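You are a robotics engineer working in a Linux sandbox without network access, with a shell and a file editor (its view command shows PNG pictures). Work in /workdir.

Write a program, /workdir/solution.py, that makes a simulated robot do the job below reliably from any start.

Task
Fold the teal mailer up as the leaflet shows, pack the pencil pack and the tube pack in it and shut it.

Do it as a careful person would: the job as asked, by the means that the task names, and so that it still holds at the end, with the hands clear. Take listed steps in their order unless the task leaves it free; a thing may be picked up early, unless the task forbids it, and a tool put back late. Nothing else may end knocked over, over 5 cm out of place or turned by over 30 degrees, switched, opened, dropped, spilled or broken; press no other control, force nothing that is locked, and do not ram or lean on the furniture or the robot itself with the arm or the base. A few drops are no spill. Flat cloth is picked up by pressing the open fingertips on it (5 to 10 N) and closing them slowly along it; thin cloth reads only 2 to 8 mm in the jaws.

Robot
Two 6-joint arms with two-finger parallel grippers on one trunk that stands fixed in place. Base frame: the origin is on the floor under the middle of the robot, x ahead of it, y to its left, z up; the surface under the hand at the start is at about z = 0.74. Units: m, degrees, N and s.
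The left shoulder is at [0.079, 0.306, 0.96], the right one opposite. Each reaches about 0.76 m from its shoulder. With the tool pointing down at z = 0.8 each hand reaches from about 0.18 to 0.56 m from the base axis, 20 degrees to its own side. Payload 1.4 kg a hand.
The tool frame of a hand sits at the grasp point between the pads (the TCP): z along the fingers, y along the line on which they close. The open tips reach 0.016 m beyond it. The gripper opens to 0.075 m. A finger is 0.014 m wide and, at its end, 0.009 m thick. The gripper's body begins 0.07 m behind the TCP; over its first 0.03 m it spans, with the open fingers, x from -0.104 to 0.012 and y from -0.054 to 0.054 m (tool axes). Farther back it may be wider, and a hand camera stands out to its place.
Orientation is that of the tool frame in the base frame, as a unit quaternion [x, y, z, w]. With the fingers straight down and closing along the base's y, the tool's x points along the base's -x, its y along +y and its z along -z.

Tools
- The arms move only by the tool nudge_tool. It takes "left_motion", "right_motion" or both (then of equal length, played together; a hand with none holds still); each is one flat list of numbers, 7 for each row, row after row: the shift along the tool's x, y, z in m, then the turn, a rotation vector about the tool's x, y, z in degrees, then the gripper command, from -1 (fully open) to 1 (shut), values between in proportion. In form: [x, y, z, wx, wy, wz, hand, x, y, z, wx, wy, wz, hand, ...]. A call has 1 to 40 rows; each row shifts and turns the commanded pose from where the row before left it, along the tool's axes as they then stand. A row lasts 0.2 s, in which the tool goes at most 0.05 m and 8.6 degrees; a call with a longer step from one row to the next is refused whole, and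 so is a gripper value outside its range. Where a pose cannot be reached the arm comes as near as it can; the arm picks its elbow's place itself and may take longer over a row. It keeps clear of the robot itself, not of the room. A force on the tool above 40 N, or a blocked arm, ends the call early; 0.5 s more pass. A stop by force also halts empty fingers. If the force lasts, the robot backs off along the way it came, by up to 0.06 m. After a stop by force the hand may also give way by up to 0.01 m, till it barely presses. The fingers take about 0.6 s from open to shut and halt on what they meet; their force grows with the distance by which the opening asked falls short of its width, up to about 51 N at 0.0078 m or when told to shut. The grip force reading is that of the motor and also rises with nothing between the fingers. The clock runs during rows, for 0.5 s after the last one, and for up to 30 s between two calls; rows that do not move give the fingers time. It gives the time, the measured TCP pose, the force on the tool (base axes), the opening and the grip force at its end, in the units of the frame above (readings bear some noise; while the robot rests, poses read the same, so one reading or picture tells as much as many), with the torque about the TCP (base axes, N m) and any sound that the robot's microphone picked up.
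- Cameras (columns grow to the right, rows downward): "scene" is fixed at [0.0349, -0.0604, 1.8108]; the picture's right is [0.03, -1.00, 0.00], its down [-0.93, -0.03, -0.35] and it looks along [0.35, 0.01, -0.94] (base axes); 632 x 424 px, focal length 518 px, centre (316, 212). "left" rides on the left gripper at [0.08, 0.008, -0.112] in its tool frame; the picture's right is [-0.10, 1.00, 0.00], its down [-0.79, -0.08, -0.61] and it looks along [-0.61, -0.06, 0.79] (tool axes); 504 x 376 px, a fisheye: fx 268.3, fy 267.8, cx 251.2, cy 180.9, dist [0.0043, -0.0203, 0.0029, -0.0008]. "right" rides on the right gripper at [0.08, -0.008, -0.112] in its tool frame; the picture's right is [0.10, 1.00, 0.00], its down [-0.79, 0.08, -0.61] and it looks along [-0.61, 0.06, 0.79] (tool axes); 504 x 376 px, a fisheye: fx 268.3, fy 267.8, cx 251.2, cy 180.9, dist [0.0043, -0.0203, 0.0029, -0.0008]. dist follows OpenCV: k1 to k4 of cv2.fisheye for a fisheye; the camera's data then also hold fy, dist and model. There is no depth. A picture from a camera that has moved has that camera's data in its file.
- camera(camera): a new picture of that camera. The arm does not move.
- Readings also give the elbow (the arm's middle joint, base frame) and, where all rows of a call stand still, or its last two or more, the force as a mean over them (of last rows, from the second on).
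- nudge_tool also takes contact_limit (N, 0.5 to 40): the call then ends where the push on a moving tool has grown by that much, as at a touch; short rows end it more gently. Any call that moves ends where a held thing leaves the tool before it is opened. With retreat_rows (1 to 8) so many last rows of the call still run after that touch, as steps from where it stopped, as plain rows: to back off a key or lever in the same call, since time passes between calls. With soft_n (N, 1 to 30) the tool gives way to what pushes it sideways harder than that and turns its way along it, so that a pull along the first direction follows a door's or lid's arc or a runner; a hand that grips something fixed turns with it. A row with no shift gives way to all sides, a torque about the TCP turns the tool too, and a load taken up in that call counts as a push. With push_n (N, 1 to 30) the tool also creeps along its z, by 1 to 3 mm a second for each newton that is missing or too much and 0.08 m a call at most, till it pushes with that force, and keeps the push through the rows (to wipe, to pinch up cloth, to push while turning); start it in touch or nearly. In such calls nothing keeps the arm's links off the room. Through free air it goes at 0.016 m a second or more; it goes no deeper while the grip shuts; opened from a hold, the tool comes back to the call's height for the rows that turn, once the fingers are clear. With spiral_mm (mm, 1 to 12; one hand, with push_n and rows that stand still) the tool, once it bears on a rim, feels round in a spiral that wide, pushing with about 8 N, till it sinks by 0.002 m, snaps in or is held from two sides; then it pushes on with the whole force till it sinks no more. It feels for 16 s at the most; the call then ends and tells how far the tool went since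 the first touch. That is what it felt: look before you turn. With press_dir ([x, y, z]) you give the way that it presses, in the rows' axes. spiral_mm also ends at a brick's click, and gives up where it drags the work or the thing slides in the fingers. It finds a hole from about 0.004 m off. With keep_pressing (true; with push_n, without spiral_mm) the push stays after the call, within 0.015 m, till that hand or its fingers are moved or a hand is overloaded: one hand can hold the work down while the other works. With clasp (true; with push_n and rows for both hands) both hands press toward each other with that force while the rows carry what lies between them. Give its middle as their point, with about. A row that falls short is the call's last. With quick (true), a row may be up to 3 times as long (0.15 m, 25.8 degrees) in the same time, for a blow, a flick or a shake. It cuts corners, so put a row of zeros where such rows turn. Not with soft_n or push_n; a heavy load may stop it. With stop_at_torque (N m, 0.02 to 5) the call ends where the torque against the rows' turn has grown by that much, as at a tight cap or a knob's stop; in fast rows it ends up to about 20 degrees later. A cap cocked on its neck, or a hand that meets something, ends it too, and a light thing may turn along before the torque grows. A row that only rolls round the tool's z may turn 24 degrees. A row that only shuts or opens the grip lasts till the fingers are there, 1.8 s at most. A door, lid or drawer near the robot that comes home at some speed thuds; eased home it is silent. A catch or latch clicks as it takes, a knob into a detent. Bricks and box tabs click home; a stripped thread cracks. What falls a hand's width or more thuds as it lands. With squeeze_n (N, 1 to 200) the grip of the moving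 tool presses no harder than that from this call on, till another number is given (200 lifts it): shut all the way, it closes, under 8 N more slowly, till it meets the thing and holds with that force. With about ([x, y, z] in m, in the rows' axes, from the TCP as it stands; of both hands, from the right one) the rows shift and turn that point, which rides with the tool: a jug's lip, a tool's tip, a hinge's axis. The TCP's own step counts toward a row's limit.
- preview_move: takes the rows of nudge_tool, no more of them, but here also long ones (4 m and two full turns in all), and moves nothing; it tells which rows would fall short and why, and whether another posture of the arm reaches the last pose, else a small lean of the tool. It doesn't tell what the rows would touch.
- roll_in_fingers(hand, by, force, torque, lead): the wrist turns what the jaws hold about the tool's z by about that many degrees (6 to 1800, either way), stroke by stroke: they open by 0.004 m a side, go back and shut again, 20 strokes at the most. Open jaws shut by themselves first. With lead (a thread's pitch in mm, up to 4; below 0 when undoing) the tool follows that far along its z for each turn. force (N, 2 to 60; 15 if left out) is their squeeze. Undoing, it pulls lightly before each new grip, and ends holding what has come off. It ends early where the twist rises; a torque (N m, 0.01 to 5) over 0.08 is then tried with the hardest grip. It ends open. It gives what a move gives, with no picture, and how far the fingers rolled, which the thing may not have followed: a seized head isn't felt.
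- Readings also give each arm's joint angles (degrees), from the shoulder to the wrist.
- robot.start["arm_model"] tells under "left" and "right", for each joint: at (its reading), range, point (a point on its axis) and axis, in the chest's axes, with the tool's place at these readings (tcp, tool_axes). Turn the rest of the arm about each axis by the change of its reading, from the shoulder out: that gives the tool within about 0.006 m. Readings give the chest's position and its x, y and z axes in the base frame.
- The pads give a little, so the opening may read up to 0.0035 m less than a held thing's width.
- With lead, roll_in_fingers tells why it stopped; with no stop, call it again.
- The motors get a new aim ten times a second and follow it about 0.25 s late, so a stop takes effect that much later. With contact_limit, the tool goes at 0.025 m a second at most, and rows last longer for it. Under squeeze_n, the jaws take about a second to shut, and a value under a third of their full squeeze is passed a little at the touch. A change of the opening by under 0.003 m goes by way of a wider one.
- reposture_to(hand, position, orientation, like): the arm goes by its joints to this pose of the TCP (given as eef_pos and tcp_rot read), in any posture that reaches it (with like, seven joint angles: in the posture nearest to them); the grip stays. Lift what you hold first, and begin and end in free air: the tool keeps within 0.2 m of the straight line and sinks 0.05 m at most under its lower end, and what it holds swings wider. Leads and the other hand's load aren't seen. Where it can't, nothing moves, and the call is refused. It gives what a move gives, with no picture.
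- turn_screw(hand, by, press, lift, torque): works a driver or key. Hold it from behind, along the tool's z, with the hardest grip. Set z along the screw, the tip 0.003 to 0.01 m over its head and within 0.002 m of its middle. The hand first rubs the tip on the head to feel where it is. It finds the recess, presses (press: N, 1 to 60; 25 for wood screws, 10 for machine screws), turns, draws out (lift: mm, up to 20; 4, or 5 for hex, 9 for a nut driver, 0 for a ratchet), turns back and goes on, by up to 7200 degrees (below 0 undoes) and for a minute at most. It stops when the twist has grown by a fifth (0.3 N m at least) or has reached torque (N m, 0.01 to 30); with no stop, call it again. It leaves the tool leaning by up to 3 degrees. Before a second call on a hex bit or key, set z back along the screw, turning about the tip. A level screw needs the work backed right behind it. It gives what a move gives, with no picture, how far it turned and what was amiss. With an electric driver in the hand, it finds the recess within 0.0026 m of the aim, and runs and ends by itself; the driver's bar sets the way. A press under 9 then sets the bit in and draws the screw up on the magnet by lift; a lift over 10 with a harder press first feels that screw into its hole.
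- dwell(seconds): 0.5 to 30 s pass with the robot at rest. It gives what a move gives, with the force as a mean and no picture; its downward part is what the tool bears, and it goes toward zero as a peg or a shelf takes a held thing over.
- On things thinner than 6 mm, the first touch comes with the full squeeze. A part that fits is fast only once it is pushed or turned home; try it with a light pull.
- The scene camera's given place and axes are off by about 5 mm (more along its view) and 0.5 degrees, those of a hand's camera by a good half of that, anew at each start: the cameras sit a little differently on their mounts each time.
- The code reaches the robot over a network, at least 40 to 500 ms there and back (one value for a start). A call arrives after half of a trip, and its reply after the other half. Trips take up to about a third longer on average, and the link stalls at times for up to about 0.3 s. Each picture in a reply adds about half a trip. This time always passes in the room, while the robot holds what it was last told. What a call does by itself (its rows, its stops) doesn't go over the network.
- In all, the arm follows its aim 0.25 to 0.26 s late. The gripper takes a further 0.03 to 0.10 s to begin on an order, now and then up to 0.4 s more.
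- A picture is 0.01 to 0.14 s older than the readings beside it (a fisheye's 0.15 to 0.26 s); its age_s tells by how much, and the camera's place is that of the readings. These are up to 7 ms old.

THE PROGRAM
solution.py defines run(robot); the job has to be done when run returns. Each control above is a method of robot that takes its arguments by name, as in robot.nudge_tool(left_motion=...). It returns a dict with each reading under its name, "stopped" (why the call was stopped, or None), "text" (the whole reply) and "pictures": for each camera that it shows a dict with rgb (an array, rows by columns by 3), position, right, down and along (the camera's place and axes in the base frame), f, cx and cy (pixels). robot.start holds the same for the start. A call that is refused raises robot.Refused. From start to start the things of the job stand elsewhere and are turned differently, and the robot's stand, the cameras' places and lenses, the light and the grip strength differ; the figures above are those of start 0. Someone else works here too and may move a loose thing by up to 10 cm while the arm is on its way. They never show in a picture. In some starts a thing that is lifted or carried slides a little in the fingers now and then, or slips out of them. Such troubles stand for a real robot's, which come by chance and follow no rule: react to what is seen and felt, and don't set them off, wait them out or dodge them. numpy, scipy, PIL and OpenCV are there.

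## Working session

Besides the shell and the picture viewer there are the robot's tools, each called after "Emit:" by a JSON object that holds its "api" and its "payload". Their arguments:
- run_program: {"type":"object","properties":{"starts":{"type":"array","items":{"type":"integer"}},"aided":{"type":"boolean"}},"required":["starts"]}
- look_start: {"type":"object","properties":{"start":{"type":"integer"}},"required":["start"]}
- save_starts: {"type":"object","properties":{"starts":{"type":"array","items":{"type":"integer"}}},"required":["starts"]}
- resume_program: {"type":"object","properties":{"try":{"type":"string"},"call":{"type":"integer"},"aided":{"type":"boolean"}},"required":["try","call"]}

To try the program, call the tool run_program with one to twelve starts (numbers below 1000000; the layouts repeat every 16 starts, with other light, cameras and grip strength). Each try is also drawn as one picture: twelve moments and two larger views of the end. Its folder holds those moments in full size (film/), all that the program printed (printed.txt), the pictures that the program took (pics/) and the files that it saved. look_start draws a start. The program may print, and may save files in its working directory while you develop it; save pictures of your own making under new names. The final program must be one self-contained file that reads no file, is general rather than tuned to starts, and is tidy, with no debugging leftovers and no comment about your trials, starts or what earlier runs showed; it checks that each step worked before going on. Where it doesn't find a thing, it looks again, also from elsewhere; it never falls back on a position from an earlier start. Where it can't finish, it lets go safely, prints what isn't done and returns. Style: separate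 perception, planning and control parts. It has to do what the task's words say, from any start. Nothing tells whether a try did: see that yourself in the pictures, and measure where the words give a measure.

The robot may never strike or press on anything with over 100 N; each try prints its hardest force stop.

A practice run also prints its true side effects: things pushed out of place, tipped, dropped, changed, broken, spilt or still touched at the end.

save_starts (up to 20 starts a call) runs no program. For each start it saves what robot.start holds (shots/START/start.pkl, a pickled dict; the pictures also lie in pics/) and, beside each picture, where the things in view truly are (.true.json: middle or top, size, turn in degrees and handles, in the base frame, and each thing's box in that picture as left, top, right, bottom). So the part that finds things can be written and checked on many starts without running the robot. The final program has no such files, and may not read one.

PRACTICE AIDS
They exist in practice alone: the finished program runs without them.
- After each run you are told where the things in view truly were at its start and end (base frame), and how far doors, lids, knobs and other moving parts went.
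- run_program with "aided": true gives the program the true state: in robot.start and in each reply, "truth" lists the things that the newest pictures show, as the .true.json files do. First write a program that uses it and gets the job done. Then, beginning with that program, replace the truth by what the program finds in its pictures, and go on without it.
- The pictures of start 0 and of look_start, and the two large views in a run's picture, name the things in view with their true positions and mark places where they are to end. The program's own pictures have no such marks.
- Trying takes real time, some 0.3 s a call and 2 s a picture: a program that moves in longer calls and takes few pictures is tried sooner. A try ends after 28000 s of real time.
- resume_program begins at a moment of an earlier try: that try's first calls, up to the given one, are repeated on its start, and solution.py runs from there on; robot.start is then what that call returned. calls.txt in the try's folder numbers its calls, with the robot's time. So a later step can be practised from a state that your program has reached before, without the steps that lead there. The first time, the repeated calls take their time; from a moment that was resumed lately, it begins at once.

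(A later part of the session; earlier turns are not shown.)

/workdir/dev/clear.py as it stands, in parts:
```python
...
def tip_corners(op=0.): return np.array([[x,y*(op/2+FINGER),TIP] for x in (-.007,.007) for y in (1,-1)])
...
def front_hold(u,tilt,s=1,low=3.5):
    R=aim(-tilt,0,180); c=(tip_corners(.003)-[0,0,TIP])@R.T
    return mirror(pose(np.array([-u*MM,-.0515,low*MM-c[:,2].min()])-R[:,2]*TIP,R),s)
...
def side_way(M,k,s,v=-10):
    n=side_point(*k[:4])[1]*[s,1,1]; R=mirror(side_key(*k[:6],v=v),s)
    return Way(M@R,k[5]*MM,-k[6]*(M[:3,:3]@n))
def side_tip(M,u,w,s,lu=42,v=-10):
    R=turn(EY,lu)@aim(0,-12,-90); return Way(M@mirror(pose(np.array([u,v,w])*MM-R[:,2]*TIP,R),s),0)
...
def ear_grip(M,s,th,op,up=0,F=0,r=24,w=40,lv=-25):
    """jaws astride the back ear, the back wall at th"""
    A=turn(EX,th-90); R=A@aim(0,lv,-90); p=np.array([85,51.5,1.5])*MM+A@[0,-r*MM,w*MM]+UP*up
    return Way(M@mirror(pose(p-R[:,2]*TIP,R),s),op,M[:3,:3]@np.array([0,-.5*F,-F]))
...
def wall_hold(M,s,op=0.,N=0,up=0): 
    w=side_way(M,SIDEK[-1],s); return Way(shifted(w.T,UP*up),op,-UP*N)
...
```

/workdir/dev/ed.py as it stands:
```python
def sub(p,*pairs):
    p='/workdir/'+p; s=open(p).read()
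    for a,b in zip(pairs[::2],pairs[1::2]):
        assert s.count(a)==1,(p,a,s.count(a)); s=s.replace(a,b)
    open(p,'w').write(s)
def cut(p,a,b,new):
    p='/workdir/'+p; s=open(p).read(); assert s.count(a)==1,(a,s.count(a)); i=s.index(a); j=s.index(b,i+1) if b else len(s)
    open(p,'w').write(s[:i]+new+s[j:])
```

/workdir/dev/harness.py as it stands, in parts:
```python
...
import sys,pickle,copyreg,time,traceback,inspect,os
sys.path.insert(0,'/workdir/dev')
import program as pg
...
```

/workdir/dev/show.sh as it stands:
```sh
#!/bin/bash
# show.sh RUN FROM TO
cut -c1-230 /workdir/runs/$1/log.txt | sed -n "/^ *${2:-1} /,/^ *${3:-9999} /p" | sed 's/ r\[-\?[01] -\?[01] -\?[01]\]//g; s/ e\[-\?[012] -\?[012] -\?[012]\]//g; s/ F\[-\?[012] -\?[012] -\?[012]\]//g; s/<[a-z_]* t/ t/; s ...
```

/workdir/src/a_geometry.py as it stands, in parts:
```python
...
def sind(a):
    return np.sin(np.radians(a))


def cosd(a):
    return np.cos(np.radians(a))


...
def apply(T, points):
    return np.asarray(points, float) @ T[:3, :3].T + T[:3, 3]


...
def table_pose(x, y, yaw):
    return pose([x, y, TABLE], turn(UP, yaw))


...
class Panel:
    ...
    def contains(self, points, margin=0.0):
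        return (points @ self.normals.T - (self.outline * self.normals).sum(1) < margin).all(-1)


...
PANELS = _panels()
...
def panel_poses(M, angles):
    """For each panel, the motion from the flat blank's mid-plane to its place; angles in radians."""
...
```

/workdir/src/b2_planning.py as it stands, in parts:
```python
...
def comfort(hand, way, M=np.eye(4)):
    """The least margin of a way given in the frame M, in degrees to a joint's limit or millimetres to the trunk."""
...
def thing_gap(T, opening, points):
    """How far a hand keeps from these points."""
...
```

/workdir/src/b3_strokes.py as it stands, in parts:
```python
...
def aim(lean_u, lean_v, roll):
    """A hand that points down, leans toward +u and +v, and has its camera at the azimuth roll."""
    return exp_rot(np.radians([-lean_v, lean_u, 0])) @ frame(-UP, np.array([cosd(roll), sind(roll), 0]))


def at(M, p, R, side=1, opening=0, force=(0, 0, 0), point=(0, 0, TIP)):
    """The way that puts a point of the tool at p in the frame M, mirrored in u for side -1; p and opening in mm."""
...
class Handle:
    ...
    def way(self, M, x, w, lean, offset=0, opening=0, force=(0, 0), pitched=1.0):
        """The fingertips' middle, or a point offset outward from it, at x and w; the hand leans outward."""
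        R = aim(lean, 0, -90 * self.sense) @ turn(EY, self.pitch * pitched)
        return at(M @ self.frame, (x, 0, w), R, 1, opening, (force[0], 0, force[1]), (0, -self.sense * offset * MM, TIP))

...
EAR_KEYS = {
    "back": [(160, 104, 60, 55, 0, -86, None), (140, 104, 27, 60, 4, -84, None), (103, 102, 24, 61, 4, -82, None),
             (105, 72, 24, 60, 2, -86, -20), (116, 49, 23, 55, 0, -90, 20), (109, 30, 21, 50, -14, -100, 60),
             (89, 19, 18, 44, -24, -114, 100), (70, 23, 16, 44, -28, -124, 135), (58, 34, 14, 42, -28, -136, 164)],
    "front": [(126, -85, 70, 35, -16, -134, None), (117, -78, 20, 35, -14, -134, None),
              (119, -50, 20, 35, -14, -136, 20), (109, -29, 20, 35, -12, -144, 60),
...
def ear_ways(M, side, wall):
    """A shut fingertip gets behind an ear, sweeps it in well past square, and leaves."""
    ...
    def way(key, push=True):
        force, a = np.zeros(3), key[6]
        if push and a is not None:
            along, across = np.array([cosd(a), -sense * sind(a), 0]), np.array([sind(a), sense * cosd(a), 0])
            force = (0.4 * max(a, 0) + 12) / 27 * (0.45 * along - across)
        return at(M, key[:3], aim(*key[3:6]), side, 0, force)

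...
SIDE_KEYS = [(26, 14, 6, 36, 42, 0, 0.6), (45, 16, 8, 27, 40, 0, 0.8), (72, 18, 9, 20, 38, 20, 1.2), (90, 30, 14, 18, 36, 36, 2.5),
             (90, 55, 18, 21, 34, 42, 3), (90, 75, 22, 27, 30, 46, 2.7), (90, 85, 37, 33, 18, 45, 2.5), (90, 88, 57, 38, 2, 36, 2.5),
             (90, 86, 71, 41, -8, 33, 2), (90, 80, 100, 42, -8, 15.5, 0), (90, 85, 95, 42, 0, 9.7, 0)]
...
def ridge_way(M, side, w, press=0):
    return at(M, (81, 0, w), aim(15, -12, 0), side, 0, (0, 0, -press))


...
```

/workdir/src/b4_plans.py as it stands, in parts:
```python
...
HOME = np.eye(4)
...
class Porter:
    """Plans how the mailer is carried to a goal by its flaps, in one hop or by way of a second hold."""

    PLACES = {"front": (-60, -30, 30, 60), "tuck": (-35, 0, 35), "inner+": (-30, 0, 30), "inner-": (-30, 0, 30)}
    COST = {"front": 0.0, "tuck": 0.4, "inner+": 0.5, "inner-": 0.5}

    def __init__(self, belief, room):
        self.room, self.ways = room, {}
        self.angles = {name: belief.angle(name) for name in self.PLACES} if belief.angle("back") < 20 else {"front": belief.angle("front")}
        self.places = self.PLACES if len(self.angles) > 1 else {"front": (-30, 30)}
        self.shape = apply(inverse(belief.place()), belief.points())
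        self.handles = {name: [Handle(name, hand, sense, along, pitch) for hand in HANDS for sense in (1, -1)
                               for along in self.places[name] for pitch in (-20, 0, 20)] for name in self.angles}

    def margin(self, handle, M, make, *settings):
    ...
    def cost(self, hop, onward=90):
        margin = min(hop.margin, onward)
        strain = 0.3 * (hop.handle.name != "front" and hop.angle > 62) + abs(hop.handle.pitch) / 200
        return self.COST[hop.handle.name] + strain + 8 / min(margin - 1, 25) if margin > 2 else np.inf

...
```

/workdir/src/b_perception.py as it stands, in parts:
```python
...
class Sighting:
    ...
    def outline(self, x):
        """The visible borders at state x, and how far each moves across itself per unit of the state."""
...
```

```bash
cd /workdir; for d in runs/076_*; do echo $d; grep -h "^[0-9].* \(fe\|be\)[+-]=1[0-9][0-9]" -A1 $d/log.txt | grep -v "^--" | sed 's/_call:2[^ ]* t[0-9/]* \[[^]]*\]//; s/ F\[[^]]*\]//2; s/w[0-9.]* |[LR].*w2\.[0-9]//; s/|[LR]\[[^]]*\] \(e[^|]*\)\?\(F[^|]*\)\?w2\.[0-9] //' | cut -c1-130 | paste - - | cut -c1-190; done
```

```text
runs/076_start1
147  fe+=170 |R[56 -39 19] e[-2 -7 0] r[-1 1 1] w0.0 	148  fe+=87 |R[125 -8 75] e[-0 2 -1] r[0 -0 -0] w0.0 
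155  back=80 be+=163 front=92 fe-=1 |R[56 42 23] e[-2 8 9] r[2 1 -0] w0.0 	156  be+=83 |R[125 11 74] e[0 1 -2] r[0 -0 0] w0.0 
185  fe-=165 in-=19 top-=-1 |L[-56 -42 21] e[2 -10 2] r[-2 -0 -1] F[-1 -1 2] w0.1 |R[85 -15 5] e[3 -3 -8] r[-1 -0 0] w9.2 	186  fe-=84 |L[-125 -10 76] e[-0 -0 -0] r[0 0 0] F[0 -0 -1] w0.1 |R
193  back=84 be-=158 |L[-54 37 21] e[4 3 7] r[1 -1 -1] F[-2 -1 1] w0.1 |R[84 -16 5] e[3 -4 -8] r[-1 -0 -0] w9.2 	194  be-=80 |L[-127 12 76] e[-2 2 0] r[0 0 -0] F[0 1 -1] w0.1 |R[85 -16 5] e[
205  back=91 be-=127 fe-=113 in-=120 out-=91 top-=-2 |L[-65 -10 46] e[16 0 21] r[-1 -7 1] F[-3 -2 8] w41.0 |R[83 -16 4] e[2 -5 -9]	206  be-=122 fe-=111 top-=-0 |L[-66 -8 47] e[22 2 27] r[-0 
207  be-=117 fe-=90 top-=2 |L[-68 -7 44] e[16 3 26] r[1 -4 -0] F[1 -0 10] w38.7 |R[83 -16 4] e[2 -5 -9] r[-1 -1 -0] w9.2 	SETBACK roll_wall:17<side_wall the side wall is not doubled up in th
227 tilt2 fe-=121 in-=121 out-=88 top-=-2 |L[-69 -8 50] e[11 2 25] r[-1 -8 0] F[-7 -2 10] w43.7 |R[84 -11 14] e[1 -1 2] r[-1 -0 -0	228  out-=90 |L[-70 -6 45] e[17 4 25] r[0 -7 -1] F[1 -0 9] 
229  fe-=118 top-=2 |L[-72 -5 42] e[13 5 24] r[2 -4 -1] F[0 0 9] w41.1 |R[83 -11 14] e[-1 -0 2] r[-0 -0 -1] w9.2 	SETBACK roll_wall:17<side_wall the side wall is not doubled up in the jaws
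249 tilt3 be-=120 in-=121 out-=87 top-=-2 |L[-66 -7 50] e[15 3 25] r[-1 -8 -0] F[-5 -1 9] w46.2 |R[86 -10 12] e[3 -0 -0] r[-1 -0 -	250 tilt1 in-=119 out-=89 top-=1 |L[-67 -5 46] e[21 5 26] r
251  be-=118 |L[-69 -4 41] e[16 6 23] r[2 -4 -1] F[3 0 9] w43.6 |R[85 -10 12] e[2 0 0] r[-1 -1 -1] w9.1 	SETBACK roll_wall:17<side_wall the side wall is not doubled up in the jaws
271 tilt2 fe-=122 in-=120 out-=86 top-=-3 |L[-68 -10 51] e[12 -0 25] r[-2 -8 0] F[-8 -3 10] w45.1 |R[85 -10 16] e[1 -1 4] r[-1 -0 	272 tilt1 out-=88 top-=-1 |L[-68 -8 47] e[20 2 27] r[-0 -8 
293 tilt2 be-=119 fe-=121 in-=120 out-=86 top-=-2 |L[-67 -10 51] e[13 -0 26] r[-2 -8 0] F[-7 -3 10] w45.9 |R[86 -10 14] e[2 -1 2] 	294 tilt1 be-=89 out-=88 |L[-67 -9 48] e[20 1 28] r[-0 -8 -
runs/076_start11
110  fe-=170 |L[-56 -39 20] e[2 -7 1] r[-1 -0 -1] F[-1 -0 1]  	111  fe-=88 |L[-126 -9 76] e[-1 1 -0] r[0 0 0] F[1 0 -1]  
180  back=80 be-=158 |L[-53 38 22] e[5 4 8] r[1 -1 -1] F[-2 -3 2]  	181  be-=81 |L[-125 9 76] e[-0 -1 0] r[-0 0 -0] F[-1 2 -1]  
210  fe+=166 |L[-87 -12 6] e[-2 -2 -6] r[-1 0 0] F[-0 0 3] w8.8 |R[57 -41 20] e[-1 -9 1] r[-2 0 1] w0.1 	211  fe+=85 |L[-86 -13 6] e[-2 -2 -6] r[-1 0 0] F[0 0 3] w8.8 |R[125 -10 77] e[0 0 1]
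218  back=81 be+=161 front=85 |L[-84 -12 6] e[-3 -3 -6] r[-1 0 0] F[1 0 3] w9.3 |R[56 42 22] e[-2 8 8] r[2 1 -1] w0.1 	219  be+=85 |L[-84 -13 6] e[-3 -3 -6] r[-1 0 0] F[-1 1 4] w9.2 |R[126 1
229  be+=97 fe+=102 in+=17 top+=80 |L[-79 -13 5] e[-1 -6 -7] r[-1 1 0] F[-0 -1 7] w9.1 |R[83 -10 50] e[8 0 1] r[-0 -1 -1] w45.8 	230  be+=89 fe+=89 in+=72 out+=88 top+=82 |L[-79 -13 5] e[-1 
runs/076_start14
136  fe-=168 |L[-57 -38 19] e[1 -6 0] r[-1 -0 -1] F[-2 -1 1]  	137  fe-=86 |L[-125 -7 77] e[0 3 1] r[0 0 -0] F[-0 -1 -1]  
144  back=79 be-=162 front=92 fe+=-1 |L[-57 42 23] e[1 8 9] r[2 -1 0] F[-3 -3 3]  	145  be-=82 |L[-126 12 76] e[-1 2 -0] r[0 0 0] F[1 2 -1]  
174  front=89 fe+=171 in+=18 top+=-1 |L[-85 -8 18] e[-2 1 6] r[-0 0 0] F[-0 -2 9] w8.5 |R[54 -39 21] e[-4 -7 2] r[-1 1 1] w0.0 	175  fe+=87 |L[-85 -8 18] e[-1 1 6] r[-0 0 0] F[-0 -1 10] w8.5
182  be+=161 |L[-87 -9 18] e[-2 1 6] r[-0 0 1] F[0 -0 9] w8.5 |R[54 38 21] e[-4 4 7] r[1 1 1] w0.0 	183  be+=82 |L[-87 -9 18] e[-2 1 6] r[-0 0 1] F[-0 -0 9] w8.5 |R[126 10 75] e[1 0 -1] r[-0
194  back=92 be+=121 fe+=95 in+=124 out+=91 top+=-4 |L[-87 -8 18] e[-1 1 5] r[-0 0 1] F[-2 -2 13] w8.5 |R[63 -7 45] e[-17 3 19] r[	195  be+=116 fe+=98 top+=-0 |L[-86 -8 18] e[-1 0 5] r[-0 0 
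196  be+=90 fe+=90 in+=137 top+=18 |L[-86 -8 18] e[-1 0 5] r[-0 0 1] F[-2 -1 14] w8.5 |R[73 -6 21] e[-12 4 3] r[1 4 0] w26.2 	
runs/076_start2
152  fe+=169 in+=20 top+=-1 |R[58 -40 19] e[-0 -8 0] r[-1 0 1] w0.0 	153  fe+=87 |R[127 -9 76] e[2 1 -0] r[-0 -0 -0] w0.0 
160  back=80 be+=156 fe-=-0 |R[53 39 24] e[-5 5 10] r[2 2 1] w0.0 	161  be+=80 |R[126 10 75] e[1 0 -1] r[-0 -0 -0] w0.0 
178  back=92 be+=126 fe+=89 in+=118 out+=88 top+=0 |R[65 -7 53] e[-15 3 27] r[-0 5 -0] w38.5 	179  be+=123 |R[67 -5 53] e[-20 5 33] r[1 6 -0] w35.5 
180  be+=120 top+=3 |R[67 -5 50] e[-18 5 31] r[1 4 1] w34.3 	SETBACK roll_wall:17<side_wall the side wall is not doubled up in the jaws
181  be+=116 front=79 in+=119 |L[-86 -53 90] e[1 3 -1] r[0 -0 0] F[-0 0 -1] w26.5 	182 tilt16 back=90 be+=87 front=77 fe+=83 in+=88 out+=60 top+=26 |R[73 -21 135] e[-0 -0 -1] r[-0 0 -0] F[1 
200  back=92 be+=93 fe+=121 in+=105 out+=10 top+=32 |R[96 -17 35] e[16 -7 10] r[-2 -3 0] w35.4 	201  back=90 be+=78 fe+=99 in+=122 out+=1 top+=36 |R[88 -9 31] e[1 1 11] r[0 -0 1] w0.0 
202  back=91 be+=85 fe+=106 in+=126 out+=12 |R[82 -10 27] e[-3 0 8] r[0 1 1] w0.0 	SETBACK roll_wall:17<side_wall the side wall is not doubled up in the jaws
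runs/076_start3
135  fe+=170 |R[56 -38 20] e[-2 -6 1] r[-1 0 1] w0.0 	136  fe+=88 |R[126 -8 76] e[1 2 -0] r[-0 -0 0] w0.0 
143  back=80 be+=164 |R[59 42 24] e[1 8 10] r[2 1 -0] w0.0 	144  be+=84 |R[126 10 75] e[1 0 -1] r[-0 -0 -0] w0.0 
173  fe-=170 in-=21 out-=-1 top-=-1 |L[-55 -39 20] e[3 -7 1] r[-1 -0 -1] F[-1 -2 1] w0.0 |R[86 -6 18] e[0 4 5] r[1 1 0] w9.3 	174  fe-=88 |L[-125 -9 77] e[0 1 1] r[0 -0 -0] F[0 -0 -0] w0.0 |
181  back=84 be-=159 |L[-53 38 22] e[5 4 8] r[1 -2 -0] F[-1 -3 3] w0.0 |R[88 -7 17] e[1 4 5] r[1 0 0] w9.0 	182  be-=81 |L[-125 11 75] e[0 1 -1] r[0 0 0] F[-0 3 -1] w0.0 |R[88 -7 17] e[1 4 5
192  be-=101 in-=107 out-=78 top-=10 |L[-75 -11 45] e[2 -1 7] r[-1 -2 0] F[-1 -2 6] w46.0 |R[87 -7 17] e[-0 3 4] r[0 0 -0] w9.3 	193  back=91 be-=127 fe-=113 in-=116 out-=91 top-=2 |L[-63 -1
194  be-=123 in-=118 |L[-65 -8 51] e[22 2 31] r[1 -5 -0] F[1 -1 12] w35.3 |R[87 -6 17] e[-0 3 4] r[0 -0 -0] w9.3 	195  be-=119 fe-=102 |L[-66 -8 47] e[19 2 29] r[1 -4 -1] F[1 -2 12] w34.2 |R
SETBACK roll_wall:17<side_wall the side wall is not doubled up in the jaws	237  be-=113 fe-=114 in-=61 out-=32 top-=67 |L[-99 -5 63] e[-19 5 38] r[1 2 -0] F[-4 -3 16] w32.9 |R[86 -9 15] e[2 
238  be-=94 fe-=95 in-=82 out-=22 top-=71 |L[-89 -1 40] e[-2 9 20] r[3 -2 -0] F[-1 1 3] w0.0 |R[86 -10 15] e[2 -0 3] r[0 -1 -1] w9	239  be-=100 fe-=101 in-=87 top-=73 |L[-85 -2 33] e[-0 8 14
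SETBACK roll_wall:17<side_wall the side wall is not doubled up in the jaws	
runs/076_start4
146  fe+=168 |R[55 -38 21] e[-3 -6 2] r[-1 1 1] w0.1 	147  fe+=87 |R[124 -8 77] e[-1 2 1] r[1 -0 0] w0.1 
154  back=80 be+=162 |R[56 43 24] e[-2 9 10] r[2 1 -0] w0.1 	155  be+=84 |R[125 11 76] e[0 1 -0] r[-0 -0 -0] w0.1 
184  fe-=170 |L[-58 -40 20] e[0 -8 1] r[-1 -0 -1] F[-2 -0 1] w0.0 |R[83 -11 17] e[0 0 4] r[-0 0 0] w8.9 	185  fe-=88 |L[-126 -10 78] e[-1 -0 2] r[0 0 0] F[0 0 -2] w0.0 |R[83 -11 17] e[0 0 4]
192  be-=160 |L[-58 40 24] e[-0 6 10] r[2 -1 1] F[-3 -2 3] w0.0 |R[82 -13 16] e[1 0 4] r[-0 0 -1] w9.0 	193  be-=82 |L[-126 9 78] e[-1 -1 2] r[0 0 0] F[1 1 -0] w0.0 |R[82 -13 16] e[1 0 4] r[
runs/076_start5
123  fe-=170 |L[-54 -39 20] e[4 -7 1] r[-1 -0 -1] F[-1 -0 0]  	124  fe-=87 |L[-126 -9 76] e[-1 1 0] r[0 0 0] F[1 -1 -1]  
runs/076_start7
164  fe+=-1 fe-=171 in-=17 top-=-2 |L[-57 -36 19] e[1 -4 0] r[-1 -0 -1] F[-2 -0 1]  	165  fe-=88 |L[-126 -8 76] e[-1 2 0] r[0 0 0] F[0 0 -0]  
172  back=80 be-=158 |L[-53 40 23] e[5 6 9] r[2 -2 -0] F[-4 -3 2]  	173  be-=81 |L[-125 10 76] e[0 -0 -0] r[-0 0 -0] F[-0 1 -2]  
190  back=92 be-=121 fe-=90 in-=122 out-=90 top-=-2 |L[-64 -8 49] e[17 2 23] r[-1 -7 0] F[-4 -1 11]  	191  be-=90 in-=139 top-=14 |L[-74 -7 33] e[14 3 13] r[0 -3 -0] F[2 -1 2]  
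212  be-=115 fe-=128 out-=12 top-=52 |L[-92 -8 33] e[-12 2 7] r[0 3 0] F[-1 0 4]  	213  be-=103 fe-=110 in-=111 top-=55 |L[-85 -1 30] e[2 9 10] r[2 -1 0] F[2 2 3]  
214  be-=104 fe-=111 in-=113 out-=20 top-=57 |L[-81 -2 26] e[4 8 7] r[2 -1 0] F[0 2 5]  	SETBACK roll_wall:17<side_wall the side wall is not doubled up in the jaws
```

```bash
cd /workdir; grep -h "left the\|REFUSED" runs/076_*/log.txt | sed 's/.*stopped/stopped/' | cut -c1-260 | sed 's/^[0-9]* //' | sort | uniq -c | sort -rn | head -12; dev/show.sh 076_start4 200 216 | cut -c1-200; cat dev/t_plan.py
```

```text
      3 stopped in row 14 (right hand): the held thing left the tool; the commanded pose is now the measured one
      3 stopped in row 14 (right hand)': 'the held thing left the tool; the commanded pose is now the measured one'}
      2 stopped in row 15 (right hand): the held thing left the tool; the commanded pose is now the measured one
      2 stopped in row 15 (right hand)': 'the held thing left the tool; the commanded pose is now the measured one'}
      2 stopped in row 1 (right hand)': 'the held thing left the tool; the commanded pose is now the measured one'}
      1 stopped in row 3 (right hand): the held thing left the tool; the commanded pose is now the measured one
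      1 stopped in row 3 (right hand)': 'the held thing left the tool; the commanded pose is now the measured one'}
200 _call:2 t456/1087 [405 2 -89]tilt9 in-=2 out-=3 |L[-198 -10 23] e[-8 -0 1] F[-4 1 -0] w0.0 
201 _call:2 t458/1092 [405 3 -89] in-=6 out-=14 top-=7 |R[80 -13 16] e[2 0 3] F[1 0 13] w9.0 
202 _call:2 t461/1099 [405 3 -89] be-=90 fe-=90 in-=12 out-=90 top-=23 |L[-93 -11 68] e[1 -1 3] F[-2 -2 4] w36.0 |R[80 -13 16] e[2 0 3] F[1 1 13] w8.9 
203 _call:2 t463/1101 [405 3 -89] in-=8 top-=91 |L[-80 -11 47] e[-6 -1 -2] F[-2 -1 3] w45.7 |R[80 -13 16] e[2 0 3] F[1 0 13] w8.9 
204 _call:2 t466/1108 [405 3 -89] in-=50 top-=99 |L[-78 -9 31] e[2 1 5] r[0 -6 0] w32.9 |R[80 -13 16] e[2 0 3] F[0 -0 12] w8.9 {'left hand out of reach, approached as far as the arm can': 'row 10 (ro
SETBACK roll_wall:14 the left hand fell short: row 10 (row 10: the arm would meet the other arm; short by 0.001 m and 3.0 degrees)
205 _call:2 t467/1109 [405 3 -89]  |L[-79 -9 30] e[-3 15 -88] F[1 -0 3] w32.9 |R[80 -13 16] e[2 0 3] F[1 0 14] w8.9 {'left hand out of reach, approached as far as the arm can': 'row 1 (row 1: the arm 
206 _call:2 t469/1113 [405 3 -89] in-=40 out-=88 top-=96 |L[-80 -10 30] e[-4 14 -89] w57.1 |R[80 -13 16] e[2 0 3] F[2 0 14] w8.9 {'left hand out of reach, approached as far as the arm can': '
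207 _call:2 t470/1115 [405 3 -89]  |R[80 -13 16] e[0 14 -89] F[1 -0 14] w8.9 {'right hand out of reach, approached as far as the arm can': 'row 1 (row 1: the arm would meet the other arm; short by 0.0
208 _call:2 t471/1118 [402 8 -91] in-=38 top-=93 |R[80 -18 7] e[0 9 -97] r[-2 -0 -0] w51.1 {'stopped': 'stopped in row 2 (right hand): the force on the tool passed its limit at 40 N (the readings are 
209 _call:2 t475/1126 [402 3 -90] be-=84 fe-=88 out-=51 |L[-271 -118 237] e[-1 1 3] w74.9 
210 _call:2 t476/1127 [402 3 -90]  
211 _call:2 t480/1133 [402 3 -90] in-=24 top-=56 |R[270 -114 234] w75.1 
212 _call:2 t481/1135 [402 3 -90]  
   213 LOOK left survey:4 good n38 s0.86 a0.95 dM[2 5 0] in+ 103/96 in- 43/24 top+ 76/84 top- 43/56  2.6s
   214 LOOK right survey:4 good n48 s0.95 a0.94 dM[3 5 -1] in+ 103/96 in- 41/24 top+ 76/84 top- 45/56  2.0s
215 _call:2 t490/1158 [402 3 -90]  |R[84 -11 84] w30.2 
   216 LOOK right approach:5<hold_wall good n134 s0.79 a0.94 dM[1 7 -0] in+ 103/96 top+ 76/84 ['wing+'] 4.4s
import sys,time; sys.path.insert(0,'/workdir/src')
from b4_plans import *
LAY={0:(.343,-.154,-101,.24,.67),1:(.432,.087,-90,.30,.72),2:(.414,0,67,.20,.60),3:(.352,0,-92,.25,.66),4:(.532,-.037,60,.25,.70),5:(.521,-.236,157,.31,.71),6:(.419,-.023,-88,.24,.66),7:(.317,.066,-131,.16,.59),8:(.302,-.113,-81,.20,.64),9:(.497,.101,-133,.30,.73),10:(.434,.147,-73,.25,.66),11:(.42,-.096,-115,.29,.70),12:(.364,-.069,-70,.24,.65),13:(.47,-.169,135,.30,.72),14:(.467,-.059,139,.26,.67),15:(.437,-.029,108,.18,.61)}
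PK={0:((.491,.234,89),(.56,-.453,-72)),1:((.622,.324,5),(.609,-.161,160)),2:((.414,.299,69),(.459,-.219,69)),3:((.392,.351,69),(.495,-.21,126)),4:((.551,.3,153),(.566,-.289,9)),5:((.375,.171,87),(.605,-.475,69)),6:((.596,.212,-102),(.58,-.294,-120)),7:((.396,.304,31),(.466,-.244,23)),8:((.283,.226,-61),(.562,-.282,-2)),9:((.546,.373,124),(.508,-.16,-11)),10:((.55,.419,118),(.585,-.052,-85)),11:((.562,.269,-137),(.618,-.369,166)),12:((.457,.299,68),(.619,-.341,-15)),13:((.485,.175,-83),(.61,-.422,-37)),14:((.339,.201,-173),(.526,-.356,163)),15:((.243,.261,123),(.362,-.258,140))}
fm=lambda M:'(%.2f %.2f %.0f)'%(M[0,3],M[1,3],yaw_of(M))
fh=lambda h:'-' if h is None else '%s %s s%d a%d p%d'%(h.name,h.hand[0],h.sense,h.along,h.pitch)
def setup(k):
    x,y,yaw,edge,foot=LAY[k]; room=Room(); room.edge,room.foot=edge,foot; room.leaflet=np.array([[a,b] for a in (foot,foot+.2) for b in (y+.3,y-.3)])
    room.packs={p:table_pose(*P) for p,P in zip(PACKS,PK[k])}; b=Belief(); b.expect_place(table_pose(x,y,yaw),.001,1); return room,b
if __name__=='__main__':
  for k in map(int,sys.argv[1:]):
    room,b=setup(k); S=[Stations(room,s) for s in (1,-1)]; t=time.time(); print(k,fm(b.place()))
    try:
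      for n in range(4):
        M=b.place(); hop,goal=Porter(b,room).plan(M,[s.front for s in S]); S=[s for s in S if s.front is goal]
        print('   pinch',fh(hop.pinch),'| hold',fh(hop.handle),hop.angle,'->',fm(hop.path[-1]),'m%.0f'%hop.margin,'t%.0f'%(time.time()-t))
        area=working_area(M,hop.path,S[0],room)
        for p,P in list(room.packs.items()):
            if distance_to(area,p,P)<.025:
                pl=parking_places(p,P,area,room); pts=np.vstack([b.points(),room.points(p)]); tr=plan_transfer(p,P,pl,pts,.07) or plan_transfer(p,P,pl,pts,.07,True)
                print('      park',p.name,'%.0f'%(distance_to(area,p,P)*1e3),tr and (tr.hand,fm(tr.place),round(tr.margin)))
                if tr: room.packs[p]=table_pose(*tr.place[:2,3],yaw_of(tr.place))
        b.expect_place(hop.path[-1],.001,1); b.expect_angle(hop.handle.name,rest_angle(hop.angle),1)
        if hop.handle.name=='front' and apart(hop.path[-1],goal)[0]<.015 and apart(hop.path[-1],goal)[1]<3: break
    except Setback as e: print('   FAIL',e)
```

```bash
cd /workdir; cat > tmp/e1.py <<'E'
import sys; sys.path.insert(0,'/workdir/dev')
from ed import *
sub('src/b4_plans.py','''    PLACES = {"front": (-60, -30, 30, 60), "tuck": (-35, 0, 35), "inner+": (-30, 0, 30), "inner-": (-30, 0, 30)}
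    COST = {"front": 0.0, "tuck": 0.4, "inner+": 0.5, "inner-": 0.5}
''','''    PLACES = {"front": (-60, -30, 30, 60), "tuck": (-35, 0, 35),
              "front ear+": (-8,), "front ear-": (8,), "back ear+": (8,), "back ear-": (-8,)}
    COST = {"front": 0.0, "tuck": 0.4, "front ear": 0.5, "back ear": 0.6}
''','self.COST[hop.handle.name]','self.COST[hop.handle.name.strip("+-")]')
E
python tmp/e1.py; (python dev/t_plan.py 0 1 2 3 4 5 6 7 > tmp/p1.txt &  python dev/t_plan.py 8 9 10 11 12 13 14 15 > tmp/p2.txt; wait); cat tmp/p1.txt tmp/p2.txt | grep -v park
```

```text
0 (0.34 -0.15 -101)
   pinch back ear- r s-1 a-8 p0 | hold back ear- l s-1 a-8 p0 62 -> (0.39 0.00 -41) m23 t19
   pinch front l s1 a30 p0 | hold front r s1 a-30 p0 88 -> (0.36 0.10 -5) m25 t20
1 (0.43 0.09 -90)
   pinch front ear+ l s1 a-8 p0 | hold front ear+ r s1 a-8 p0 62 -> (0.47 -0.07 -150) m25 t12
   pinch front r s-1 a-60 p0 | hold front l s-1 a-60 p0 88 -> (0.38 -0.10 -175) m30 t12
2 (0.41 0.00 67)
   pinch back ear+ l s-1 a8 p0 | hold back ear+ l s-1 a8 p0 62 -> (0.35 0.07 37) m21 t19
   pinch front l s1 a-30 p0 | hold front r s1 a60 p0 88 -> (0.36 0.10 -5) m23 t20
3 (0.35 0.00 -92)
   pinch front ear- r s-1 a8 p20 | hold front ear- l s-1 a8 p0 62 -> (0.39 -0.07 -122) m10 t12
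   pinch front r s-1 a-30 p0 | hold front r s-1 a60 p0 88 -> (0.36 -0.10 -175) m19 t13
4 (0.53 -0.04 60)
   pinch tuck r s-1 a-35 p-20 | hold tuck l s-1 a35 p0 62 -> (0.43 -0.07 45) m10 t10
   pinch front r s1 a60 p0 | hold front r s1 a30 p-20 88 -> (0.36 0.10 -5) m12 t11
5 (0.52 -0.24 157)
   pinch tuck r s1 a35 p0 | hold tuck r s1 a35 p0 62 -> (0.47 -0.15 172) m20 t7
   pinch front r s-1 a-60 p0 | hold front l s-1 a-60 p0 88 -> (0.39 -0.10 -175) m21 t7
6 (0.42 -0.02 -88)
   pinch front ear- r s-1 a8 p0 | hold front ear- l s-1 a8 p0 62 -> (0.39 -0.07 -118) m14 t18
   pinch front r s-1 a-30 p0 | hold front r s-1 a60 p0 88 -> (0.36 -0.10 -175) m16 t19
7 (0.32 0.07 -131)
   pinch back ear+ l s1 a8 p0 | hold back ear+ r s1 a8 p20 62 -> (0.37 0.00 -146) m25 t13
   pinch front r s-1 a-30 p0 | hold front l s-1 a30 p0 88 -> (0.36 -0.10 -175) m25 t13
8 (0.30 -0.11 -81)
   pinch back ear- r s-1 a-8 p0 | hold back ear- l s-1 a-8 p0 62 -> (0.39 0.00 -36) m27 t20
   pinch front l s1 a60 p0 | hold front r s1 a-30 p0 88 -> (0.36 0.10 -5) m25 t20
9 (0.50 0.10 -133)
   pinch front ear+ l s1 a-8 p0 | hold front ear+ l s1 a-8 p0 62 -> (0.47 -0.07 -148) m17 t12
   pinch front r s-1 a-60 p0 | hold front l s-1 a-60 p0 88 -> (0.38 -0.10 -175) m30 t13
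10 (0.43 0.15 -73)
   pinch front l s1 a60 p-20 | hold front l s1 a-60 p0 88 -> (0.36 0.10 -5) m10 t1
11 (0.42 -0.10 -115)
   pinch front r s-1 a30 p-20 | hold front r s-1 a30 p0 88 -> (0.37 -0.10 -175) m10 t1
12 (0.36 -0.07 -70)
   pinch front ear+ r s1 a-8 p0 | hold front ear+ r s1 a-8 p0 62 -> (0.39 0.07 -55) m29 t17
   pinch front l s1 a30 p0 | hold front l s1 a-30 p0 88 -> (0.36 0.10 -5) m21 t17
13 (0.47 -0.17 135)
   pinch back ear+ r s-1 a8 p0 | hold back ear+ r s-1 a8 p0 62 -> (0.43 -0.15 150) m17 t12
   pinch front r s-1 a-60 p0 | hold front l s-1 a-30 p-20 88 -> (0.38 -0.10 -175) m25 t12
14 (0.47 -0.06 139)
   pinch back ear+ r s-1 a8 p0 | hold back ear+ r s-1 a8 p0 62 -> (0.43 -0.07 169) m19 t17
   pinch front r s-1 a-60 p0 | hold front l s-1 a-60 p0 88 -> (0.36 -0.10 -175) m20 t18
15 (0.44 -0.03 108)
   pinch back ear- r s1 a-8 p0 | hold back ear- r s1 a-8 p0 62 -> (0.35 -0.07 138) m22 t18
   pinch front r s-1 a30 p0 | hold front l s-1 a30 p-20 88 -> (0.36 -0.10 -175) m23 t19
```

```bash
cd /workdir; grep -n "def gripper_solids" -A14 src/b_perception.py; cat > dev/keys.py <<'E'
import sys; sys.path.insert(0,'/workdir/src')
from b4_plans import *
import a_geometry as ag
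DENSE=[]
for p in PANELS:
    low,high=p.outline.min(0),p.outline.max(0)
    g=np.array([[u,v,0] for u in np.arange(low[0],high[0],.004) for v in np.arange(low[1],high[1],.004)])
    b=[np.linspace(a,c,int(np.linalg.norm(c-a)/.002)+1) for a,c in zip(p.outline,np.roll(p.outline,-1,0))]
    DENSE.append(np.vstack([g[p.contains(g)]]+b))
def clouds(ang):
    a=np.radians([ang.get(p.name,0) for p in PANELS[1:]])
    return {p.name:apply(T,S) for p,T,S in zip(PANELS,panel_poses(np.eye(4),a),DENSE)}
def gaps(way,C,names=None):
    return {n:thing_gap(way.T,way.opening or 0,P)*1e3-1.5 for n,P in C.items() if names is None or n in names}
def table_gap(way):
    f=np.vstack(FINGER_SOLIDS)+[0,(way.opening or 0)/2,0]
    return apply(way.T,np.vstack(HAND_SOLIDS+[f,f*[1,-1,1]]))[:,2].min()*1e3
def stations(x,dx=.015,dy=.015,dyaw=4,y=0,yaw=-90):
    return [table_pose(x+a,y+b,yaw+c) for a in (-dx,dx) for b in (-dy,dy) for c in (-dyaw,dyaw)]
E
cat > tmp/k1.py <<'E'
import sys; sys.path.insert(0,'/workdir/dev')
from keys import *
for x in (.36,.37,.38,.39,.40,.41):
    S=stations(x); out=[]
    for name,ways in (('fe',sum(ear_ways(HOME,1,'front').values(),[])),('be',sum(ear_ways(HOME,1,'back').values(),[])),('grip',[ear_grip(HOME,1,88,34,45),ear_grip(HOME,1,93,0,press=3)]),('roll',[side_tip(HOME,1,240,60),side_tip(HOME,1,228,14)]+[side_way(HOME,1,k) for k in SIDE_KEYS]),('hold',[front_hold(HOME,1,58,85,25,35,77),front_hold(HOME,1,58,9,25,press=10)]),('wall',[wall_hold(HOME,1,30,65),wall_hold(HOME,1,8,0,14)]),('ridge',[ridge_way(HOME,1,105),ridge_way(HOME,1,62,19)])):
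        c=np.array([[comfort('right',w,M) for w in ways] for M in S]).min(0); out.append('%s %.0f@%d'%(name,c.min(),c.argmin()))
    print(x,*out)
base={'back':85,'lid':-42,'tuck':11,'front':90,'front ear+':88}
for key in EAR_KEYS['back']:
    a=key[6] if key[6] is not None else -41
    C=clouds({**base,'back ear+':a}); w=at(HOME,key[:3],aim(*key[3:6])); g=gaps(w,C)
    print(key,{n:round(v) for n,v in g.items() if v<15},'table %.0f'%table_gap(w),'comf',[round(min(comfort('right',w,M) for M in stations(x))) for x in (.37,.385,.40)])
E
python tmp/k1.py
```

```text
100:def gripper_solids(opening):
101-    """Convex pieces of a gripper in its tool frame, each as its corner points."""
102-    finger = np.array([[6, 0, 19], [6, 4, 19], [-5, 0, 19], [-5, 4, 19], [6, 28, -57], [6, 0, -57], [0, 28, -72], [0, 0, -72],
103-                       [-42, 0, -20], [-42, 10, -20], [-100, 0, -52], [-100, 22, -57]]) * MM
104-    body = np.array([[x, y, z] for x in (-104, 8) for y in (-52, 52) for z in (-70, -100)]) * MM
105-    return [(finger + [0, opening / 2, 0]) * [1, s, 1] for s in (1, -1)] + [body]
106-
107-
108-def robot_mask(picture, camera, arms, own=None):
109-    """True where the picture is clear of the robot. arms: hand -> (joint angles, tool pose, opening)."""
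110-    hidden = np.zeros(picture.grey.shape, np.uint8)
111-    for hand, (q, tool, opening) in arms.items():
112-        drawn = np.zeros_like(hidden)
113-        for solid in gripper_solids(opening):
114-            corners = apply(tool, solid)
0.36 fe 7@1 be 21@1 grip 40@1 roll 17@1 hold 34@1 wall 19@1 ridge 39@1
0.37 fe 9@1 be 17@1 grip 50@1 roll 27@1 hold 36@1 wall 28@1 ridge 41@1
0.38 fe 14@0 be 8@1 grip 53@1 roll 36@2 hold 38@1 wall 38@1 ridge 43@1
0.39 fe 16@0 be -90@1 grip 55@0 roll 38@2 hold 41@1 wall 44@0 ridge 46@1
0.4 fe 19@0 be -90@1 grip 54@0 roll 41@2 hold 43@1 wall 43@0 ridge 48@1
0.41 fe 21@0 be -90@0 grip 53@0 roll 43@2 hold 45@1 wall 42@0 ridge 50@1
(160, 104, 60, 55, 0, -86, None) {} table 53 comf [23, 17, 1]
(140, 104, 27, 60, 4, -84, None) {'back ear+': 13} table 20 comf [17, -4, -90]
(103, 102, 24, 61, 4, -82, None) {'back ear+': 10} table 17 comf [27, 16, -90]
(105, 72, 24, 60, 2, -86, -20) {'back': 11, 'back ear+': -5, 'outer+': 11} table 17 comf [28, 28, 28]
(116, 49, 23, 55, 0, -90, 20) {'back ear+': -2, 'outer+': 9} table 16 comf [33, 33, 33]
(109, 30, 21, 50, -14, -100, 60) {'back ear+': 0, 'outer+': 8} table 14 comf [39, 39, 39]
(89, 19, 18, 44, -24, -114, 100) {'floor': 5, 'front ear+': 14, 'back ear+': 1, 'outer+': 5} table 11 comf [29, 33, 37]
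(70, 23, 16, 44, -28, -124, 135) {'floor': 4, 'back': 12, 'front ear+': 7, 'back ear+': 2, 'outer+': 8, 'inner+': 15} table 10 comf [28, 31, 35]
(58, 34, 14, 42, -28, -136, 164) {'floor': 3, 'back': 1, 'front ear+': 6, 'back ear+': 1, 'outer+': 10, 'top+': 14, 'inner+': 5} table 7 comf [30, 34, 37]
```

```bash
cd /workdir; cat > tmp/k2.py <<'E'
import sys; sys.path.insert(0,'/workdir/dev')
from keys import *
base={'back':87,'lid':-42,'tuck':11,'front':90,'front ear+':88}
def finger_on_ear(a,radius,w,att):
    R=aim(*att); along=np.array([cosd(a),-sind(a),0]); n=np.array([sind(a),cosd(a),0])  # outer face normal
    c=tip_corners(R); k=(c@n).argmin(); p=np.array([85,51.5,w])+along*radius+n*1.5-c[k]
    return p,c[k]
S=stations(.375,.01,.012,3)
for a,r,w in ((171,30,16),(140,29,16)):
    C=clouds({**base,'back ear+':a}); E=C['back ear+']; res=[]
    for att in itertools.product(range(16,50,6),range(-40,-11,7),range(-178,-115,10)):
        p,c=finger_on_ear(a,r,w,att); way=at(HOME,p,aim(*att)); cf=min(comfort('right',way,M) for M in S)
        if cf<12: continue
        C['rest']=E[np.linalg.norm(E*1e3-(p+c),axis=1)>18]
        g=gaps(way,C,('back','rest','front','front ear+','lid','wing+','outer+','inner+','floor'))
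        res.append((min(g['rest'],8)+min(min(v for n,v in g.items() if n not in('rest','floor','back')),8),att,p.round(),c.round(),{n:round(v) for n,v in g.items() if v<12},round(cf)))
    for r_ in sorted(res,key=lambda r:-r[0])[:9]: print(a,'%.1f'%r_[0],*r_[1:])
for key in EAR_KEYS['front'][-2:]:
    C=clouds({**base,'back ear+':-41,'front ear+':key[6]}); print(key,{n:round(v) for n,v in gaps(at(HOME,key[:3],aim(*key[3:6])),C).items() if v<12})
E
time python tmp/k2.py
```

```text
171 7.8 (16, -19, -158) [52. 36. 14.] [ 4. 10.  2.] {'floor': 5, 'front': 9, 'back': 2, 'lid': 9, 'front ear+': 10, 'wing+': 6, 'rest': 2} 16
171 6.3 (22, -19, -158) [52. 36. 14.] [ 4. 10.  2.] {'floor': 4, 'front': 8, 'back': 2, 'lid': 10, 'front ear+': 8, 'wing+': 5, 'rest': 1} 17
171 5.6 (28, -26, -158) [51. 36. 13.] [4. 9. 3.] {'floor': 3, 'front': 5, 'back': 3, 'front ear+': 2, 'wing+': 11, 'outer+': 11, 'rest': 3} 16
171 5.4 (34, -19, -158) [52. 35. 15.] [ 4. 10.  1.] {'floor': 3, 'back': 1, 'front ear+': 7, 'wing+': 4, 'outer+': 10, 'inner+': 8, 'rest': 1} 18
171 5.0 (28, -19, -158) [52. 36. 14.] [ 4. 10.  2.] {'floor': 5, 'front': 8, 'back': 1, 'lid': 12, 'front ear+': 8, 'wing+': 4, 'rest': 1} 17
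171 4.6 (22, -26, -148) [53. 36. 12.] [ 2. 10.  4.] {'floor': 3, 'front': 10, 'back': 1, 'front ear+': 4, 'wing+': 10, 'rest': 0} 26
171 4.3 (16, -26, -158) [52. 36. 13.] [4. 9. 3.] {'floor': 3, 'front': 0, 'back': 4, 'front ear+': 1, 'rest': 4} 15
171 3.3 (40, -33, -118) [57. 38.  9.] [-1.  8.  7.] {'floor': -1, 'back': -5, 'front ear+': 8, 'wing+': 9, 'outer+': 10, 'rest': -5} 33
171 3.3 (40, -33, -128) [55. 37. 10.] [0. 8. 6.] {'floor': 0, 'back': -3, 'front ear+': 6, 'outer+': 10, 'rest': -3} 32
140 12.2 (46, -26, -118) [65. 23.  9.] [-1.  8.  7.] {'floor': 0, 'back': 6, 'front ear+': 7, 'outer+': 8, 'inner+': 11, 'rest': 5} 34
140 10.9 (40, -26, -118) [65. 23. 10.] [-1.  8.  6.] {'floor': 0, 'back': 6, 'front ear+': 6, 'wing+': 12, 'outer+': 9, 'rest': 5} 34
140 10.0 (46, -33, -128) [63. 23. 10.] [1. 8. 6.] {'floor': 0, 'back': 11, 'front ear+': 2, 'outer+': 6, 'inner+': 4, 'rest': 8} 25
140 10.0 (46, -33, -118) [64. 24.  9.] [-1.  8.  7.] {'floor': -1, 'back': 9, 'front ear+': 3, 'outer+': 5, 'inner+': 6, 'rest': 7} 27
140 9.9 (46, -26, -128) [63. 23. 11.] [0. 9. 5.] {'floor': 1, 'back': 8, 'front ear+': 4, 'outer+': 7, 'inner+': 4, 'rest': 6} 33
140 9.7 (40, -19, -128) [64. 22. 12.] [-0. 10.  4.] {'floor': 2, 'back': 6, 'front ear+': 5, 'wing+': 6, 'outer+': 8, 'rest': 5} 39
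140 9.7 (40, -26, -128) [64. 23. 11.] [0. 9. 5.] {'floor': 1, 'back': 8, 'front ear+': 3, 'outer+': 8, 'rest': 7} 33
140 9.2 (28, -12, -158) [72. 27. 11.] [-8.  4.  5.] {'floor': 2, 'back': 9, 'front ear+': 5, 'wing+': 7, 'outer+': 6, 'rest': 4} 22
140 9.1 (34, -19, -128) [64. 22. 12.] [-1. 10.  4.] {'floor': 2, 'back': 6, 'front ear+': 4, 'wing+': 4, 'outer+': 9, 'rest': 5} 40
(69, -23, 19, 35, 3, -154, 135) {'floor': 7, 'front': 9, 'front ear+': -1, 'outer+': 11}
(58, -32, 19, 35, 10, -154, 162) {'floor': 8, 'front': 5, 'front ear+': 0}
real	0m3.501s
user	0m3.551s
sys	0m0.144s
```

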